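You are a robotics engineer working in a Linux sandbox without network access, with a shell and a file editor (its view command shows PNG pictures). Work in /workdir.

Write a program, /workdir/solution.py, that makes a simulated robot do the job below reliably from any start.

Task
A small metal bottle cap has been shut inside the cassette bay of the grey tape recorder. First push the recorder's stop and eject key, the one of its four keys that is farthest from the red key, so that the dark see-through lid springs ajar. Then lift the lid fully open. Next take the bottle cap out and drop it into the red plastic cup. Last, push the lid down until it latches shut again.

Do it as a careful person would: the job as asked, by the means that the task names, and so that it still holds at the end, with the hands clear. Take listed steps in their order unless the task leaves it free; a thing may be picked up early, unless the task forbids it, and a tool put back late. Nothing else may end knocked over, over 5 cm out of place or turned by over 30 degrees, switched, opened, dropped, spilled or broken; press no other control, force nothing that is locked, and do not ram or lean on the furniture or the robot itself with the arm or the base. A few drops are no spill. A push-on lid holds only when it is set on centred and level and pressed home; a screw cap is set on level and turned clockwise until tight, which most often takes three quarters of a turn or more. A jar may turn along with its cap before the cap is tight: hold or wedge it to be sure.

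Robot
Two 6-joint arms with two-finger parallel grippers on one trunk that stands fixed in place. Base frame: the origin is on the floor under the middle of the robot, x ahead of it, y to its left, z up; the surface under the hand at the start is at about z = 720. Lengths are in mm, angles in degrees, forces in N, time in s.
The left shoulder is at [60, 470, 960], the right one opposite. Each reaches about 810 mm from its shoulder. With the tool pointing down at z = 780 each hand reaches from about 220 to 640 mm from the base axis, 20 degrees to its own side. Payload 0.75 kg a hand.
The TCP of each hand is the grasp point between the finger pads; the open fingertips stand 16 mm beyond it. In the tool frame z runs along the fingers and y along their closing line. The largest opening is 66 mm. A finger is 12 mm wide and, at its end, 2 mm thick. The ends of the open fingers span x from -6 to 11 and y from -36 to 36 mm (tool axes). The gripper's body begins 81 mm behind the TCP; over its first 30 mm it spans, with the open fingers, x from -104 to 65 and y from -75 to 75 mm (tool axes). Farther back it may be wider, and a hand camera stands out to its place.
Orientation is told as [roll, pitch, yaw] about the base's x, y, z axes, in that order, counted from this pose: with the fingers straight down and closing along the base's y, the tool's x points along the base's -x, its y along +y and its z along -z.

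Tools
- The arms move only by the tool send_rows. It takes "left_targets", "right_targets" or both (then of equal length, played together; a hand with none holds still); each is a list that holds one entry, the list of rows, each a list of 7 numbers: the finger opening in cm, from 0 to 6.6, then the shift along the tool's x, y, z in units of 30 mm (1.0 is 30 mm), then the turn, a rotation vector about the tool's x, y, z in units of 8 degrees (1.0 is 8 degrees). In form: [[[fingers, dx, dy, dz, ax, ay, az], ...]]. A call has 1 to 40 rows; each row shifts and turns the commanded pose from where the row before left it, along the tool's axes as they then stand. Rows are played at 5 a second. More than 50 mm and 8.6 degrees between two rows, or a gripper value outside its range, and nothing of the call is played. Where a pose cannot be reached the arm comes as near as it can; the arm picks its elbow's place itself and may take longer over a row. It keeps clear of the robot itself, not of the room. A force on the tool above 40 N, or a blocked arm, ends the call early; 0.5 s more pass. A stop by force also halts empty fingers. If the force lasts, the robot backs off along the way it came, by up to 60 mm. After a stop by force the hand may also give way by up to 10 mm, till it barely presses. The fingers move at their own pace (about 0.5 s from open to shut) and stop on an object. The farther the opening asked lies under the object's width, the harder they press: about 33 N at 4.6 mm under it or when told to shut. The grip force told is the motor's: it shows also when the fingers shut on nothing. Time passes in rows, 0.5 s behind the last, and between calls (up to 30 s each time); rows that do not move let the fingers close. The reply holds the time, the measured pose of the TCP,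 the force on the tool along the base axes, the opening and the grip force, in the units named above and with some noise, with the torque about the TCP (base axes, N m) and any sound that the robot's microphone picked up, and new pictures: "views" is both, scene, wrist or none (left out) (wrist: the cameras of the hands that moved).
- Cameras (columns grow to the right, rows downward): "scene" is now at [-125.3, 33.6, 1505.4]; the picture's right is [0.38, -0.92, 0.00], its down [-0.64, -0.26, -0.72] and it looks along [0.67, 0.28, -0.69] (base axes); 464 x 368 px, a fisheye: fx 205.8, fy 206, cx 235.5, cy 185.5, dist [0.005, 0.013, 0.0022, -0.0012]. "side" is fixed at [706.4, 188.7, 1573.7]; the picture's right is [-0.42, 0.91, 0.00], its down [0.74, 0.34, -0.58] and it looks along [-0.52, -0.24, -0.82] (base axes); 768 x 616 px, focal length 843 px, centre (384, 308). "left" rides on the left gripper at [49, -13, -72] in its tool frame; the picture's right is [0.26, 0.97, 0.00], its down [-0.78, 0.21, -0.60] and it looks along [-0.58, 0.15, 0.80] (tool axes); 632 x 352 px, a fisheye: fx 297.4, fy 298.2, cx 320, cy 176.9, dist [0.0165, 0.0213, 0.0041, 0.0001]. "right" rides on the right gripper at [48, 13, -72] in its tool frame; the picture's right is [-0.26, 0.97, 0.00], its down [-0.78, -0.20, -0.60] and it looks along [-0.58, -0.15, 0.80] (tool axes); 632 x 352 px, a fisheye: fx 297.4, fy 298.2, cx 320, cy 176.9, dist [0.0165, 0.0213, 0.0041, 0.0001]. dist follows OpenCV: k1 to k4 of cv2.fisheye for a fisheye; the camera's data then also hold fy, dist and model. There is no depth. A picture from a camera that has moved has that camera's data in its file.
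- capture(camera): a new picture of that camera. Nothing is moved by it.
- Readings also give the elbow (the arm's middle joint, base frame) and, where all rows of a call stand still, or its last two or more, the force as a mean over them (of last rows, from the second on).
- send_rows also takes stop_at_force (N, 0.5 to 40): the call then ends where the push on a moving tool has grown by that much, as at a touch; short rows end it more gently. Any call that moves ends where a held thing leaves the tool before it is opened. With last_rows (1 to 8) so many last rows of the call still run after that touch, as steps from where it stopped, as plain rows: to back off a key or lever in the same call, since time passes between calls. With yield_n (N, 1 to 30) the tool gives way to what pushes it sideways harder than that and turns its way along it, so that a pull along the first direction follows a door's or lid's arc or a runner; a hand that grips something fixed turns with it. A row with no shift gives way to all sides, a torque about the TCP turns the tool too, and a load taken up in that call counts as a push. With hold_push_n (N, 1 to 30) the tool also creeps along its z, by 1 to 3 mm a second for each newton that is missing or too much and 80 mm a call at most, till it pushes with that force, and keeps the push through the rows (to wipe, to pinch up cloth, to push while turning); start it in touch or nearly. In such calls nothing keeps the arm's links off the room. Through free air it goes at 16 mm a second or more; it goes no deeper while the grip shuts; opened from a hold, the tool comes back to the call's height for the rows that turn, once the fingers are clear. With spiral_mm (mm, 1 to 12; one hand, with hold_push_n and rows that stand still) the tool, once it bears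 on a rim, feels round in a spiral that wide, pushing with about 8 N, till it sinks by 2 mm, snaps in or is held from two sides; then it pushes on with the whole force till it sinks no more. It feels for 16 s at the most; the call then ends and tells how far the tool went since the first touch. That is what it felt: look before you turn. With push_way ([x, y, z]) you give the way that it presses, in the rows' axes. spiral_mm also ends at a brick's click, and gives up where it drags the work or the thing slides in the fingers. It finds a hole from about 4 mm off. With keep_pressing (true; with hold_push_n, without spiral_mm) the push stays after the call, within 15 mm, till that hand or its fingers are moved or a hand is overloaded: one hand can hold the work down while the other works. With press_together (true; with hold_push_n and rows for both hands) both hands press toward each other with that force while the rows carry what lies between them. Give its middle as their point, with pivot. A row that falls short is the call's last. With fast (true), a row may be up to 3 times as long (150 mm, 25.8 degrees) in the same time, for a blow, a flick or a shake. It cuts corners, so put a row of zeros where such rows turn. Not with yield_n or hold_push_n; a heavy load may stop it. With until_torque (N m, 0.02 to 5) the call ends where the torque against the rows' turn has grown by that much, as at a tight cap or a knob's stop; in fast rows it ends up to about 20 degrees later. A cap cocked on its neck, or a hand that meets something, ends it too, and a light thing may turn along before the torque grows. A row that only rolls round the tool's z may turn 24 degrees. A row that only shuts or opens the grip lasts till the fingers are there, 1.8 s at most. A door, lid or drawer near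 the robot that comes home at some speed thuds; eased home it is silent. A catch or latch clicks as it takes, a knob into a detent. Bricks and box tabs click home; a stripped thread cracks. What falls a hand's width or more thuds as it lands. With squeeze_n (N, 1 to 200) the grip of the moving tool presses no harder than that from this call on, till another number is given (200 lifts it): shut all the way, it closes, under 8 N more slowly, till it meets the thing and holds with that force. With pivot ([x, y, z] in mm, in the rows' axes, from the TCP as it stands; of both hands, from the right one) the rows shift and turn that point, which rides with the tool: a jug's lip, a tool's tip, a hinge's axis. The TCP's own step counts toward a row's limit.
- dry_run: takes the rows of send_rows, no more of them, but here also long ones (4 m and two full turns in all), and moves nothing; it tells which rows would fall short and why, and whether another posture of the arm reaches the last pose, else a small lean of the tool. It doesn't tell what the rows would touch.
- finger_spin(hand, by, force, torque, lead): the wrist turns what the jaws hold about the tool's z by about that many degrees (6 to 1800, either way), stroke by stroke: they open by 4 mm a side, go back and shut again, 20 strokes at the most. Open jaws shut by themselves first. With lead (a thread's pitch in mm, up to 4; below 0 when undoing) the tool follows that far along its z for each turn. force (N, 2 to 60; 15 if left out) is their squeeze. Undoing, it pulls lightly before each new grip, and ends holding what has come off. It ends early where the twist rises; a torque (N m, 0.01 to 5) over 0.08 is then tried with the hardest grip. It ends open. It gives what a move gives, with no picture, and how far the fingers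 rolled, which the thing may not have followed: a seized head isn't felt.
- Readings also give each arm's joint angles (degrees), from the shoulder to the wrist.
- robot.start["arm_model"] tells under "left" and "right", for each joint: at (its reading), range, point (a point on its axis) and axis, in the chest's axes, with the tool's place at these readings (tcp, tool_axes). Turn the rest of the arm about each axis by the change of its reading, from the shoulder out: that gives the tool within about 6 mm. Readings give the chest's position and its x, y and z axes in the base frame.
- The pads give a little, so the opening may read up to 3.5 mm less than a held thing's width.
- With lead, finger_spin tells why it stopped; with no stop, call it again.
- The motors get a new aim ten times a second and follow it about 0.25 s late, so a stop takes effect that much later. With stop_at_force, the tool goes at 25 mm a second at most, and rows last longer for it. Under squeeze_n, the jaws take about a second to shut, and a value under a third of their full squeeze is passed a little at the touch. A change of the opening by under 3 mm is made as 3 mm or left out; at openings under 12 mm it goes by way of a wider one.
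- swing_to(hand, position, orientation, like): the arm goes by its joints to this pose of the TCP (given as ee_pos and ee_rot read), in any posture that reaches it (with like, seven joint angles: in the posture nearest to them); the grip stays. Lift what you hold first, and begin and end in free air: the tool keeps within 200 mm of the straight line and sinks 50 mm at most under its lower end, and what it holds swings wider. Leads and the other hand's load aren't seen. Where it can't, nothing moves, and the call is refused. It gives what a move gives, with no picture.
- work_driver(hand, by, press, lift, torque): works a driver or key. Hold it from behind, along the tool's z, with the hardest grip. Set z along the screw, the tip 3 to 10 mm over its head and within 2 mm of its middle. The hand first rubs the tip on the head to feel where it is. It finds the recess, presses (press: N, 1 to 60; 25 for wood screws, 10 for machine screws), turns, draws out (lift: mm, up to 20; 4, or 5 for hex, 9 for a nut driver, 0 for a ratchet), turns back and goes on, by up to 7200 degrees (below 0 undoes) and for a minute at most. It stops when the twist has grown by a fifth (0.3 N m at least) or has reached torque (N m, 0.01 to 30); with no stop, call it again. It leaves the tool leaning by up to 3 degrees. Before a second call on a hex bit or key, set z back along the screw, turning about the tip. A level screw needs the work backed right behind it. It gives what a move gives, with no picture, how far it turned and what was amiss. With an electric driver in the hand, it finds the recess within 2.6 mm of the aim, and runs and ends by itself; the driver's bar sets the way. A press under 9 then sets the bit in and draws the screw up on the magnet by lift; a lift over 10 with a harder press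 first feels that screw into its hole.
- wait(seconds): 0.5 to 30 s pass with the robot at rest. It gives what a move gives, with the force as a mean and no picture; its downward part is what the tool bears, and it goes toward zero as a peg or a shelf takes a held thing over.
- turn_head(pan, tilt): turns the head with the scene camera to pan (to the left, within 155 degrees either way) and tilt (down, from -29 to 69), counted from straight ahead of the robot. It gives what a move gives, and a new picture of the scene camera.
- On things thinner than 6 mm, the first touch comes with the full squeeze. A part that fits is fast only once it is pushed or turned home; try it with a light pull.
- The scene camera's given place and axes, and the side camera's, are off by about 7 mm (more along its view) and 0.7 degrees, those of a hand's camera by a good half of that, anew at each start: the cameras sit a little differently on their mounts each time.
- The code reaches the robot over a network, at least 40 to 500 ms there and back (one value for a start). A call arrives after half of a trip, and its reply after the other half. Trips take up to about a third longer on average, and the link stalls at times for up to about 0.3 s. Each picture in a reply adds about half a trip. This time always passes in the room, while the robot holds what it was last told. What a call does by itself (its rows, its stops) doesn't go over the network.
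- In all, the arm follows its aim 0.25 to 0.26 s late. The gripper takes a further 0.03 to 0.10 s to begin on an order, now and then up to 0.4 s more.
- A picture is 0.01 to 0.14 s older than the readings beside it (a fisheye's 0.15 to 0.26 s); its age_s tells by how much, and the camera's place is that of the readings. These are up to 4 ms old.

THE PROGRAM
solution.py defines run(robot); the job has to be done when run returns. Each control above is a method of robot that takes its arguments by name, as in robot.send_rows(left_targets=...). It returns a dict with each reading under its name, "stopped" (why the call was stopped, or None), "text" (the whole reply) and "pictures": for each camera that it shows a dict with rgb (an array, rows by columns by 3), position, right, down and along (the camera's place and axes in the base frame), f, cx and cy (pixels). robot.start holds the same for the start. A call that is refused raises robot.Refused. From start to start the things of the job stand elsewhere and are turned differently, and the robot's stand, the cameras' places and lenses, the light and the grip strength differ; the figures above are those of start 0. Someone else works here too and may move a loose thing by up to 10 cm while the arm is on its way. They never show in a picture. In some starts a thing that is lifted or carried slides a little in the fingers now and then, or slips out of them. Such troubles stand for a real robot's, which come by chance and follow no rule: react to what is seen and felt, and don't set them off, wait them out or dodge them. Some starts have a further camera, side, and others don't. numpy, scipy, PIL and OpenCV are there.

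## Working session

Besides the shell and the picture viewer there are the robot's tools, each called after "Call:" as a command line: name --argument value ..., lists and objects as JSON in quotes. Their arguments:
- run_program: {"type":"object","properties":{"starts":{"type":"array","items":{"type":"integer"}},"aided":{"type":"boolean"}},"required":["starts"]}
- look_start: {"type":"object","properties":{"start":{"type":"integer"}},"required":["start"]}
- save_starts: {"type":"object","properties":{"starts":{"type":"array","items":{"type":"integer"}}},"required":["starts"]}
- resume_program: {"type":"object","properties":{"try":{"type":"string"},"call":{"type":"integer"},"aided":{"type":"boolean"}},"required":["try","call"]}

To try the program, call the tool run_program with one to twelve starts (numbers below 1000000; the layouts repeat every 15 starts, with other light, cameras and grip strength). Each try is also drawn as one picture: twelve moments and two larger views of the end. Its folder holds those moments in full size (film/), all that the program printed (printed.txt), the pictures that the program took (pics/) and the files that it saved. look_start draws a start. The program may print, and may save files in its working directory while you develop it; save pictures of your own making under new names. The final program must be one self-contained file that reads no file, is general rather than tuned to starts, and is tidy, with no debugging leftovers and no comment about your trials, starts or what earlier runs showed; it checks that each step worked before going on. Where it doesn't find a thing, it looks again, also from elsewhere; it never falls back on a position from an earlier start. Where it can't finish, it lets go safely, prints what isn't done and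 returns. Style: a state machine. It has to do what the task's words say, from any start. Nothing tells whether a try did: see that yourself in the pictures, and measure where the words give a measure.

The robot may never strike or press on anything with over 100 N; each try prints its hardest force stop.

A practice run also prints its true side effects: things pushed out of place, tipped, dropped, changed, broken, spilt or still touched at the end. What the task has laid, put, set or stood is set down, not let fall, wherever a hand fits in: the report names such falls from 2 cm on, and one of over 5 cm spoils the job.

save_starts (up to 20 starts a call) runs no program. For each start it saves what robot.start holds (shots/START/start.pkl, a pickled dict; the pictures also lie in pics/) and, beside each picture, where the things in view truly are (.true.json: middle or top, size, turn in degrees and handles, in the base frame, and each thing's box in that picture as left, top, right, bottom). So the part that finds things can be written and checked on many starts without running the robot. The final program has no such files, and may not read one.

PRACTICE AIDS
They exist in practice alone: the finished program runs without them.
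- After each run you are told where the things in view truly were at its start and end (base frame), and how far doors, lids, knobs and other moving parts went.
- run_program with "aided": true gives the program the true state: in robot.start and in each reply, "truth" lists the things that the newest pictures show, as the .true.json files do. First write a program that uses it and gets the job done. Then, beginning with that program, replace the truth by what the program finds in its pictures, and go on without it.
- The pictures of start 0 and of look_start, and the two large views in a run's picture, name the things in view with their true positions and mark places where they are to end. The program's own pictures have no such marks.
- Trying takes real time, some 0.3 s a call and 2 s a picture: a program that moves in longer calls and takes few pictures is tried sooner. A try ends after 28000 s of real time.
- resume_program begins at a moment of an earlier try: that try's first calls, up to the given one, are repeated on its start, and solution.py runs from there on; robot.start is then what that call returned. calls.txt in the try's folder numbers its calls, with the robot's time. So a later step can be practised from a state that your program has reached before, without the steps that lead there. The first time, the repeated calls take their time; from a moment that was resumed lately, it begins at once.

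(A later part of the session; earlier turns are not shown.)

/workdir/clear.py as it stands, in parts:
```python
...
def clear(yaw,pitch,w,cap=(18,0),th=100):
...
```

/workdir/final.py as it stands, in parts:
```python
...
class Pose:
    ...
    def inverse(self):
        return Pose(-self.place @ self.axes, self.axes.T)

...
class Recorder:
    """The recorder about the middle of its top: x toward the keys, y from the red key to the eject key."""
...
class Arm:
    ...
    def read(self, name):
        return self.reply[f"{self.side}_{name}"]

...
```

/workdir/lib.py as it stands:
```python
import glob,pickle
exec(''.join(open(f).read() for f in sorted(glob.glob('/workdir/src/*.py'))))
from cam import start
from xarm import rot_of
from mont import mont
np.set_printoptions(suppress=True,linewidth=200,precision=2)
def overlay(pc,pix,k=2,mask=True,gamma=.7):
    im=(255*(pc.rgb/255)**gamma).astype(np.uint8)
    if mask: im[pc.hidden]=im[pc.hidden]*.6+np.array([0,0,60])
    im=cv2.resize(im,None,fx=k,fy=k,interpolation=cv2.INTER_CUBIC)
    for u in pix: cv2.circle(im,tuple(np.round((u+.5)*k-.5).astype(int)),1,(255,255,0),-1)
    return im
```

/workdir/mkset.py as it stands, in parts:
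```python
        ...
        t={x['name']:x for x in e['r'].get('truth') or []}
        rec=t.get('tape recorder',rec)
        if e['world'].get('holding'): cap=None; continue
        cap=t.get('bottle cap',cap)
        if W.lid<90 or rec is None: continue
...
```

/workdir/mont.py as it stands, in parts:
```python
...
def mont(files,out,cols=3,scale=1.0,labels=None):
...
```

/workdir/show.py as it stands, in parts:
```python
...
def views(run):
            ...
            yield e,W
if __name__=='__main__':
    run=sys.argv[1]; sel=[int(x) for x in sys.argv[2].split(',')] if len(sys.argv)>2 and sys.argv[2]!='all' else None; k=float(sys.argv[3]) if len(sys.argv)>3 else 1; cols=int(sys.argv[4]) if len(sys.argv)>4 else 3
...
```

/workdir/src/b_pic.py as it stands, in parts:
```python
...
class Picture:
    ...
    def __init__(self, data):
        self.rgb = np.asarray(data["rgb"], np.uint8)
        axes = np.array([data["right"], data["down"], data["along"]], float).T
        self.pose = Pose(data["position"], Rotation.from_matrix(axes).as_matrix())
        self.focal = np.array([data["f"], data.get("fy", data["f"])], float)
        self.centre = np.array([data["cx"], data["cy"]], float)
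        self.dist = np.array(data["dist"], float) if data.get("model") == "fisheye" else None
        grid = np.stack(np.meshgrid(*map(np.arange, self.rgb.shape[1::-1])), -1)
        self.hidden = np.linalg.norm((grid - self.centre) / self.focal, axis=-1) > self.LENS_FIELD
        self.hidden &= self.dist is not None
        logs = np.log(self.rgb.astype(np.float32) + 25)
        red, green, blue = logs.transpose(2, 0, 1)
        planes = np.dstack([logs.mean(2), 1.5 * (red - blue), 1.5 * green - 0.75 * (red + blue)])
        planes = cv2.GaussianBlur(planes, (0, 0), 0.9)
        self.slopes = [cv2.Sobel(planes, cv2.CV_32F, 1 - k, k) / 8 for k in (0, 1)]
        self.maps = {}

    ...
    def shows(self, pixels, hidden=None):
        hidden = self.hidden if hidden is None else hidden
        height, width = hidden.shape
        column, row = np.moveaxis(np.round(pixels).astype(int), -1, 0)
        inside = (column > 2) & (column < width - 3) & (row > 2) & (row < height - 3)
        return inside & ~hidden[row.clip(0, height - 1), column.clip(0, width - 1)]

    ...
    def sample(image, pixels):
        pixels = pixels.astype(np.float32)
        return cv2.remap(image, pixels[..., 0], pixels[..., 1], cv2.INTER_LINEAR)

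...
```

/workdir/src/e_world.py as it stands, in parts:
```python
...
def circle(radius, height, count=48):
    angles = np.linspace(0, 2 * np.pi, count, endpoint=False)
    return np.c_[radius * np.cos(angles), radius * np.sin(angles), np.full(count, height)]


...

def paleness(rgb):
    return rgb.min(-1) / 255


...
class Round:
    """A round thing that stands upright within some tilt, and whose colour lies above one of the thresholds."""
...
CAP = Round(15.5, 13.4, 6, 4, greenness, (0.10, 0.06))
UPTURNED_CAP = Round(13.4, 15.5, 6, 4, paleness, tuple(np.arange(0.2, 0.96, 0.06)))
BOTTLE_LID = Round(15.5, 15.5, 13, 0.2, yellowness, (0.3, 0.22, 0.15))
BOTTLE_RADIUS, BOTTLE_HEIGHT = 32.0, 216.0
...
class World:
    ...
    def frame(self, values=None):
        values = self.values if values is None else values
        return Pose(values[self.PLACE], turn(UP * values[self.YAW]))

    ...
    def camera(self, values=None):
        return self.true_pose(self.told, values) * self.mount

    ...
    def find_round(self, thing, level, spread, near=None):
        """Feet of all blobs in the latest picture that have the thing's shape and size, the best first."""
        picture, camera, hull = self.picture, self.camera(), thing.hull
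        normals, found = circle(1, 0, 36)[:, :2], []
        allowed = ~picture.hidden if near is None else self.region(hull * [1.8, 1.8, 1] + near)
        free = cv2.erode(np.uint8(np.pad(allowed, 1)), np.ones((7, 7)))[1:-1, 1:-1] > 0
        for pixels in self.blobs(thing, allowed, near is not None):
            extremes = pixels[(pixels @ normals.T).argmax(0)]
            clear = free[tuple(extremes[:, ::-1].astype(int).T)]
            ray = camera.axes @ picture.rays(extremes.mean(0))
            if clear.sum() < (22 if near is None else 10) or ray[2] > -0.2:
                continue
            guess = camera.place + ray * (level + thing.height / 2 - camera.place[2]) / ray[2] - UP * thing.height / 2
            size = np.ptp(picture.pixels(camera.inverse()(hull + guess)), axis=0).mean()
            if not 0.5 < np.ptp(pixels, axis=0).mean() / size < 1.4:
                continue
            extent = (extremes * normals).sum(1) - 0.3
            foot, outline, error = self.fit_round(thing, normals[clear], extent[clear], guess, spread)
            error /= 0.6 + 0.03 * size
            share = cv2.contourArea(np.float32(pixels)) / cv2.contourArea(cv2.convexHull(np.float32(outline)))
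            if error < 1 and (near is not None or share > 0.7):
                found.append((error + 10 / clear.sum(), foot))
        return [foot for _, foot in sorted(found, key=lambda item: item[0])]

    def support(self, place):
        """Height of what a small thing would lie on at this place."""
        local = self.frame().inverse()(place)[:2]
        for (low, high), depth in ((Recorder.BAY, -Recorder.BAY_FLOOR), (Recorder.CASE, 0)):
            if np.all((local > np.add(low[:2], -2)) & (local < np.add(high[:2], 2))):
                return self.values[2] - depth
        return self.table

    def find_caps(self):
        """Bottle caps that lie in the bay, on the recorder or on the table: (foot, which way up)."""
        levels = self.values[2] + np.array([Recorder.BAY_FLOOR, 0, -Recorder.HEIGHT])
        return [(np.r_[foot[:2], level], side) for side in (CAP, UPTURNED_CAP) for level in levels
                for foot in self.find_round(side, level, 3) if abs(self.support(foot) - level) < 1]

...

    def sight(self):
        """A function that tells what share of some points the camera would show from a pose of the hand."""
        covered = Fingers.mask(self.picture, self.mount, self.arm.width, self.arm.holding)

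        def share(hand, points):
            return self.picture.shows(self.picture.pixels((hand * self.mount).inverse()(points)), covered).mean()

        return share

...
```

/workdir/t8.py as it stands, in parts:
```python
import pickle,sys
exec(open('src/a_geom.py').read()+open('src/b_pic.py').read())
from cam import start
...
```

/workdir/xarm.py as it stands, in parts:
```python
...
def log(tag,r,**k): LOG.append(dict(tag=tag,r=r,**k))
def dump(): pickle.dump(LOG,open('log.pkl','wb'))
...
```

View /workdir/v/a.png

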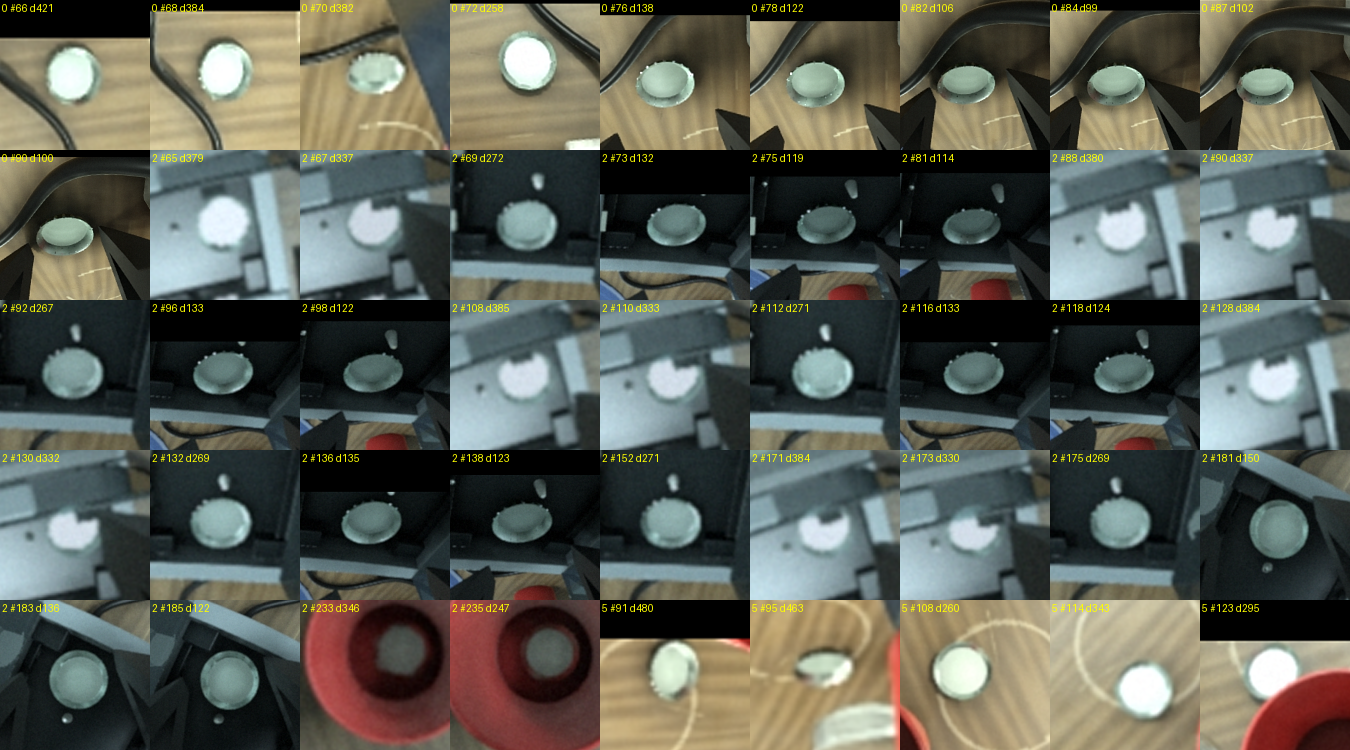

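```bash
cd /workdir && python3 - <<'E'
def sub(f,a,b):
    s=open(f).read(); assert s.count(a)==1,(f,a); open(f,'w').write(s.replace(a,b))
sub('src/b_pic.py','''        planes = cv2.GaussianBlur(planes, (0, 0), 0.9)
        self.slopes = [cv2.Sobel(planes, ''','''        self.planes = cv2.GaussianBlur(planes, (0, 0), 0.9)
        self.slopes = [cv2.Sobel(self.planes, ''')
sub('src/e_world.py','''def paleness(rgb):''','''def coolness(rgb):
    red, green, blue = np.moveaxis(np.log(rgb.astype(np.float32) + 25), -1, 0)
    return np.minimum((green + blue) / 2 - red, green - np.median(green) + 0.3)


def paleness(rgb):''')
sub('src/e_world.py','''UPTURNED_CAP = Round(13.4, 15.5, 6, 4, paleness, tuple(np.arange(0.2, 0.96, 0.06)))
''','''UPTURNED_CAP_ON_WOOD = Round(13.4, 15.5, 6, 4, coolness, np.arange(-0.27, 0.02, 0.04))
UPTURNED_CAP = Round(13.4, 15.5, 6, 4, paleness, np.arange(0.2, 0.96, 0.06))
CAP_LINER = Round(12.5, 12.5, 1, 4, paleness, np.arange(0.5, 0.96, 0.06))
CAP_LOOKS = CAP, UPTURNED_CAP_ON_WOOD, UPTURNED_CAP, CAP_LINER
''')
sub('src/e_world.py','''            if error < 1 and (near is not None or share > 0.7):
                found.append((error + 10 / clear.sum(), foot))
''','''            if error < 1 and (near is not None or share > 0.7):
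                found.append((error + 10 / clear.sum(), foot))
''')
s=open('src/e_world.py').read()
a=s.index('    def find_caps(self'); b=s.index('    def sight(self')
s=s[:a]+'''    def contrast(self, foot):
        """How much a cap at this place differs in colour from what lies around it, on its weaker sides."""
        view = self.camera().inverse()
        inner, outer = (self.picture.pixels(view(foot + circle(radius, 3))) for radius in (7, 23))
        inner, outer = (self.picture.sample(self.picture.planes, pixels[self.picture.shows(pixels)][None])[0]
                        for pixels in (inner, outer))
        return np.percentile(np.linalg.norm(outer - np.median(inner, axis=0), axis=1), 20), np.median(inner, axis=0)

    def find_caps(self):
        """Feet of what looks like a bottle cap in the bay, on the recorder or on the table, the likeliest first."""
        levels, found = self.values[2] + np.array([Recorder.BAY_FLOOR, 0, -Recorder.HEIGHT]), []
        for look, level in itertools.product(CAP_LOOKS, levels):
            for foot in self.find_round(look, level, 3):
                if abs(self.support(foot) - level) < 1:
                    found.append((look, np.r_[foot[:2], level]))
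        return found

    def find_cap_again(self, foot, level=None):
        """The cap's foot from the latest picture, near where it was; None if it is not there."""
        height = np.zeros(len(self.values))
        height[[2, 7]] = 1, -1
        spread = 1.5 + np.sqrt(height @ self.covariance @ height) if level is None else 1
        level = self.support(foot) if level is None else level
        return next((found for look in CAP_LOOKS for found in self.find_round(look, level, spread, near=foot)), None)

'''+s[b:]
open('src/e_world.py','w').write(s)
E
cat > t34.py <<'E'
from show import *
import sys,time
from multiprocessing import Pool
def job(run):
    out=[]; cap=rec=None
    for e,W in views(run):
        if 'fit' in e and e['fit']['ok']: W.values=e['fit']['values']
        t={x['name']:x for x in e['r'].get('truth') or []}
        rec=t.get('tape recorder',rec)
        if e['world'].get('holding'): cap=None; continue
        cap=t.get('bottle cap',cap)
        if W.lid<90 or rec is None or cap is None or W.camera().place[2]<900: continue
        foot=W.frame()(np.array(cap['centre'])-rec['centre']-[0,0,29]); d=np.linalg.norm(W.camera().place-foot)
        vis=W.picture.shows(W.picture.pixels(W.camera().inverse()(foot+circle(18,6)))).mean()
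        t0=time.time(); F=W.find_caps(); dt=time.time()-t0
        out.append(dict(run=run,n=e['n'],d=d,vis=vis,tilt=cap.get('tilt',0),foot=foot,loc=W.frame().inverse()(foot),dt=dt,F=[([k is x for x in CAP_LOOKS].index(True),f,*W.contrast(f)) for k,f in F]))
    return out
if __name__=='__main__':
    runs=[r[5:] for p in sys.argv[1:] for r in sorted(glob.glob('runs/%s*'%p))]
    R=sum(Pool(2).map(job,runs),[]); pickle.dump(R,open('t34.pkl','wb'))
E
cat > t35.py <<'E'
from lib import *
R=pickle.load(open('t34.pkl','rb')); print(len(R),np.mean([r['dt'] for r in R]))
T=[];Fa=[]
for r in R:
    tr=[f for f in r['F'] if np.linalg.norm((f[1]-r['foot'])[:2])<22]; fa=[f for f in r['F'] if np.linalg.norm((f[1]-r['foot'])[:2])>=22]
    if r['vis']>.95 and not tr and r['loc'][2]>-50+0*1 and 0: pass
    if r['vis']>.95 and not tr: print('MISS',r['run'][2:],r['n'],'d%.0f'%r['d'],r['tilt'],r['loc'].round())
    if tr: T.append((tr[0][0],max(f[2] for f in tr),*tr[0][3]))
    seen=[]
    for f in fa:
        if all(np.linalg.norm(f[1]-s)>15 for s in seen): seen.append(f[1]); Fa.append((f[0],f[2],*f[3],*f[1][:2],r['n'],int(r['run'].split('start')[1])))
T=np.array(T);Fa=np.array(Fa)
for k in range(4):
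    t=T[T[:,0]==k]; f=Fa[Fa[:,0]==k]
    if len(t): print(k,'true',len(t),'contrast',np.percentile(t[:,1],[0,5,20,50]),'planes',t[:,2:].min(0),t[:,2:].max(0))
    if len(f): print(k,'false',len(f),np.percentile(f[:,1],[50,80,95,100]))
print(Fa[Fa[:,1]>.15])
E
time python3 t34.py 019 018_start11 015_start11; python3 t35.py
```

```text
211 1.4959560807847299
MISS 9_start0 100 d416 180 [-45. 175. -52.]
MISS 9_start0 102 d383 180 [-45. 175. -52.]
MISS 9_start0 104 d339 0 [-127.  243.  -48.]
MISS 9_start0 106 d244 0 [-127.  243.  -48.]
MISS 9_start12 65 d367 0 [-2. 69.  0.]
MISS 9_start12 189 d418 0 [-33. 187. -52.]
MISS 9_start12 191 d387 0 [-33. 187. -52.]
MISS 9_start12 193 d342 0 [-61. 254. -48.]
MISS 9_start12 195 d246 0 [-61. 254. -48.]
MISS 9_start2 199 d378 0 [  4.   6. -18.]
MISS 9_start2 201 d328 0 [  4.   6. -18.]
MISS 9_start2 226 d379 0 [  4.   6. -18.]
MISS 9_start2 228 d328 0 [  4.   6. -18.]
MISS 9_start2 230 d255 0 [  4.   6. -18.]
MISS 9_start2 233 d346 180 [-87. 219. -48.]
MISS 9_start2 235 d248 180 [-87. 219. -48.]
MISS 9_start5 65 d395 0 [ 18.   0. -18.]
MISS 9_start5 67 d318 0 [  7.  37. -18.]
MISS 9_start8 73 d378 0 [-66. 172. -52.]
MISS 9_start8 77 d379 0 [-66. 172. -52.]
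MISS 9_start8 83 d385 0 [-66. 172. -52.]
MISS 9_start8 87 d382 0 [-66. 172. -52.]
MISS 9_start8 92 d255 0 [-66. 172. -52.]
MISS 9_start8 101 d382 0 [-66. 172. -52.]
MISS 9_start8 106 d257 0 [-66. 172. -52.]
MISS 8_start11 59 d375 11 [ -4.  23. -15.]
MISS 8_start11 61 d322 11 [ -4.  23. -15.]
MISS 8_start11 74 d377 11 [ -4.  23. -15.]
MISS 8_start11 76 d322 11 [ -4.  23. -15.]
MISS 8_start11 89 d376 11 [ -4.  23. -15.]
MISS 8_start11 91 d321 11 [ -4.  23. -15.]
MISS 8_start11 104 d376 11 [ -4.  23. -15.]
MISS 8_start11 106 d322 11 [ -4.  23. -15.]
MISS 8_start11 119 d377 11 [ -4.  23. -15.]
MISS 8_start11 121 d323 11 [ -4.  23. -15.]
MISS 8_start11 134 d376 11 [ -4.  23. -15.]
MISS 8_start11 136 d323 11 [ -4.  23. -15.]
MISS 8_start11 162 d247 0 [-40. 253. -48.]
MISS 8_start11 164 d425 0 [-40. 253. -48.]
MISS 5_start11 63 d336 0 [-23. 105. -52.]
MISS 5_start11 97 d337 0 [-26. 103. -52.]
MISS 5_start11 131 d336 0 [-28. 101. -52.]
MISS 5_start11 165 d335 0 [-28. 101. -52.]
MISS 5_start11 200 d336 0 [-28. 101. -52.]
MISS 5_start11 234 d335 0 [-28. 101. -52.]
MISS 5_start11 250 d335 0 [-28. 101. -52.]
0 true 70 contrast [0.48 0.53 0.69 0.92] planes [ 4.71 -0.54  0.42] [ 5.2  -0.14  1.05]
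0 false 7 [0.54 0.58 0.6  0.61]
1 true 15 contrast [0.51 0.57 0.62 0.64] planes [ 4.86 -0.21  0.  ] [5.63 0.04 0.79]
1 false 30 [1.42 1.45 1.48 1.5 ]
2 true 7 contrast [1.   1.02 1.09 1.12] planes [ 5.05 -0.26  0.07] [ 5.55 -0.24  0.16]
2 false 78 [0.19 0.44 0.58 0.7 ]
3 true 11 contrast [0.24 0.25 0.27 0.31] planes [ 5.22 -0.26 -0.  ] [5.63 0.   0.13]
3 false 109 [0.21 0.58 0.65 0.71]
[[   2.      0.17    5.39 ...  -91.45   41.      0.  ]
 [   3.      0.24    5.43 ... -120.12   41.      0.  ]
 [   3.      0.18    5.45 ... -119.43   43.      0.  ]
 ...
 [   1.      1.45    4.69 ...  403.09  252.     11.  ]
 [   1.      1.45    4.68 ...  434.79  256.     11.  ]
 [   1.      1.41    4.67 ...  362.6   262.     11.  ]]
real	3m21.594s
user	5m26.372s
sys	0m2.606s
```

```bash
cd /workdir && cat > t36.py <<'E'
from show import *
import sys
R=pickle.load(open('t34.pkl','rb')); want={}
for r in R:
    tr=[f for f in r['F'] if np.linalg.norm((f[1]-r['foot'])[:2])<22]
    if r['vis']>.95 and not tr and r['loc'][2]<-50 and r['n']<110: want.setdefault((r['run'],r['n']),[]).append((r['foot'],'MISS'))
    seen=[]
    for f in r['F']:
        if np.linalg.norm((f[1]-r['foot'])[:2])>=22 and f[2]>float(sys.argv[1]) and all(np.linalg.norm(f[1]-s)>15 for s in seen):
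            seen.append(f[1]); want.setdefault((r['run'],r['n']),[]).append((f[1],'k%d %.2f'%(f[0],f[2])))
ims=[];lab=[];done=[]
for run in sorted({k[0] for k in want}):
    for e,W in views(run):
        if 'fit' in e and e['fit']['ok']: W.values=e['fit']['values']
        for foot,l in want.get((run,e['n']),[]):
            if sum(1 for d in done if d[0]==run and np.linalg.norm(d[1]-foot)<40)>=(3 if l=='MISS' else 1): continue
            done.append((run,foot))
            px=W.picture.pixels(W.camera().inverse()(foot+circle(15.5,6))); m=px.mean(0); r=np.ptp(px,axis=0).max()*1.8
            M=np.array([[2*r/130,0,m[0]-r],[0,2*r/130,m[1]-r]]); ims.append(cv2.warpAffine(W.picture.rgb,M,(130,130),flags=cv2.WARP_INVERSE_MAP|cv2.INTER_CUBIC)); lab.append('%s#%d %s'%(run[9:],e['n'],l))
mont(ims[:50],'v/a.png',10,labels=lab[:50]); print(len(ims))
E
python3 t36.py 0.2
```

```text
49
```

View /workdir/v/a.png

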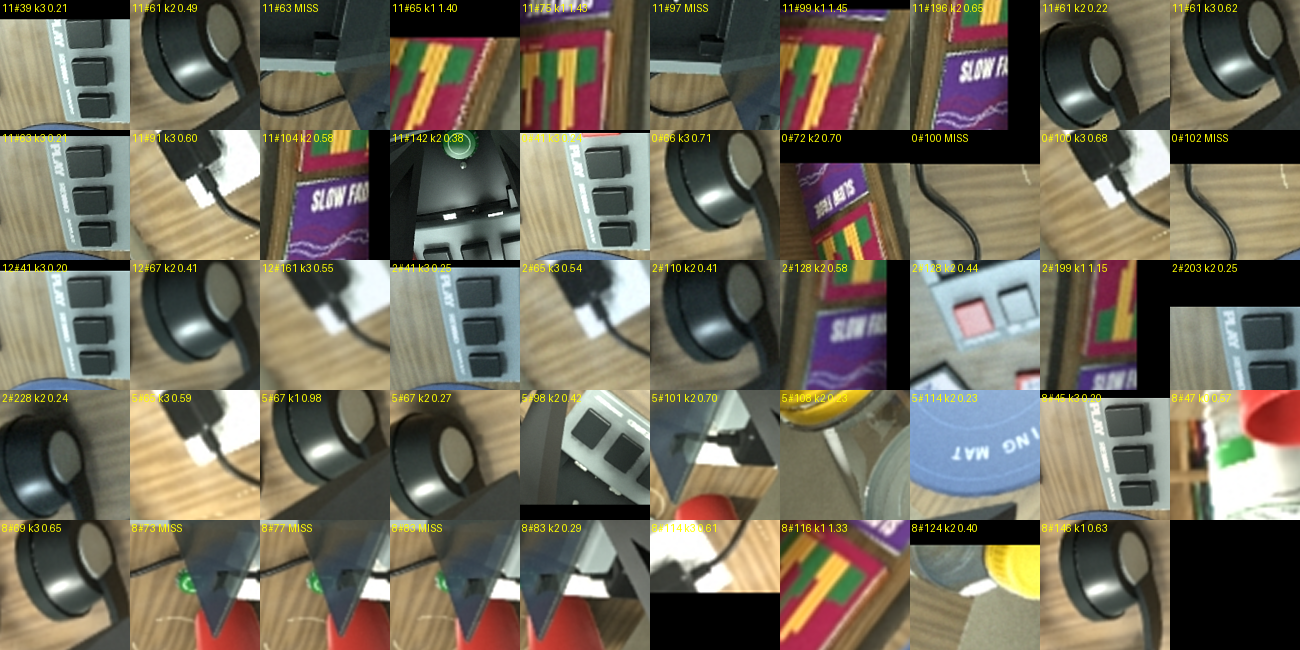

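```bash
cd /workdir && cat > t37.py <<'E'
from show import *
ims=[]
for run,ns in (('018_start11',(63,67,142)),('019_start2',(175,))):
  for e,W in views(run):
    if e['n'] in ns:
        W.values=e['fit']['values']; F=W.frame(); eye=F.inverse()(W.camera().place)
        im=cv2.resize((255*(W.picture.rgb/255)**.5).astype(np.uint8),None,fx=3,fy=3,interpolation=cv2.INTER_CUBIC)
        def P(p): return (W.picture.pixels(W.camera().inverse()(F(p)))+.5)*3-.5
        boxes=[((x0,s*51,-18),(x1,s*63.5,-5)) for x0,x1 in ((-22,-6),(42,58.5)) for s in (-1,1)]+Recorder.SOLIDS[2:3]+Recorder.SOLIDS[4:5]+Recorder.SOLIDS[-2:]
        for lo,hi in boxes:
            lo=(lo[0],lo[1],-18)
            c=np.array(list(itertools.product(*zip(lo,hi))),float)
            for a,b in itertools.combinations(c,2):
                if np.count_nonzero(a-b)==1:
                    for u in P(np.linspace(a,b,int(np.linalg.norm(a-b)/2)+2)): cv2.circle(im,tuple(u.astype(int)),1,(255,255,0),-1)
        u=P(np.array(list(itertools.product((-28,64),(-70,70),(-18,0))),float)); lo=np.maximum(u.min(0),0).astype(int); hi=u.max(0).astype(int)
        c=im[lo[1]:hi[1],lo[0]:hi[0]]; k=min(750/c.shape[1],480/c.shape[0]); c=cv2.resize(c,None,fx=k,fy=k); o=np.zeros((480,750,3),np.uint8); o[:c.shape[0],:c.shape[1]]=c[:480,:750]; ims.append(o); print(eye)
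mont(ims,'v/a.png',2)
E
python3 t37.py
```

```text
[  29.6  -101.48  209.93]
[80.19 10.55 89.87]
[-13.47  40.8  135.1 ]
[ 28.61 -96.59 211.3 ]
```

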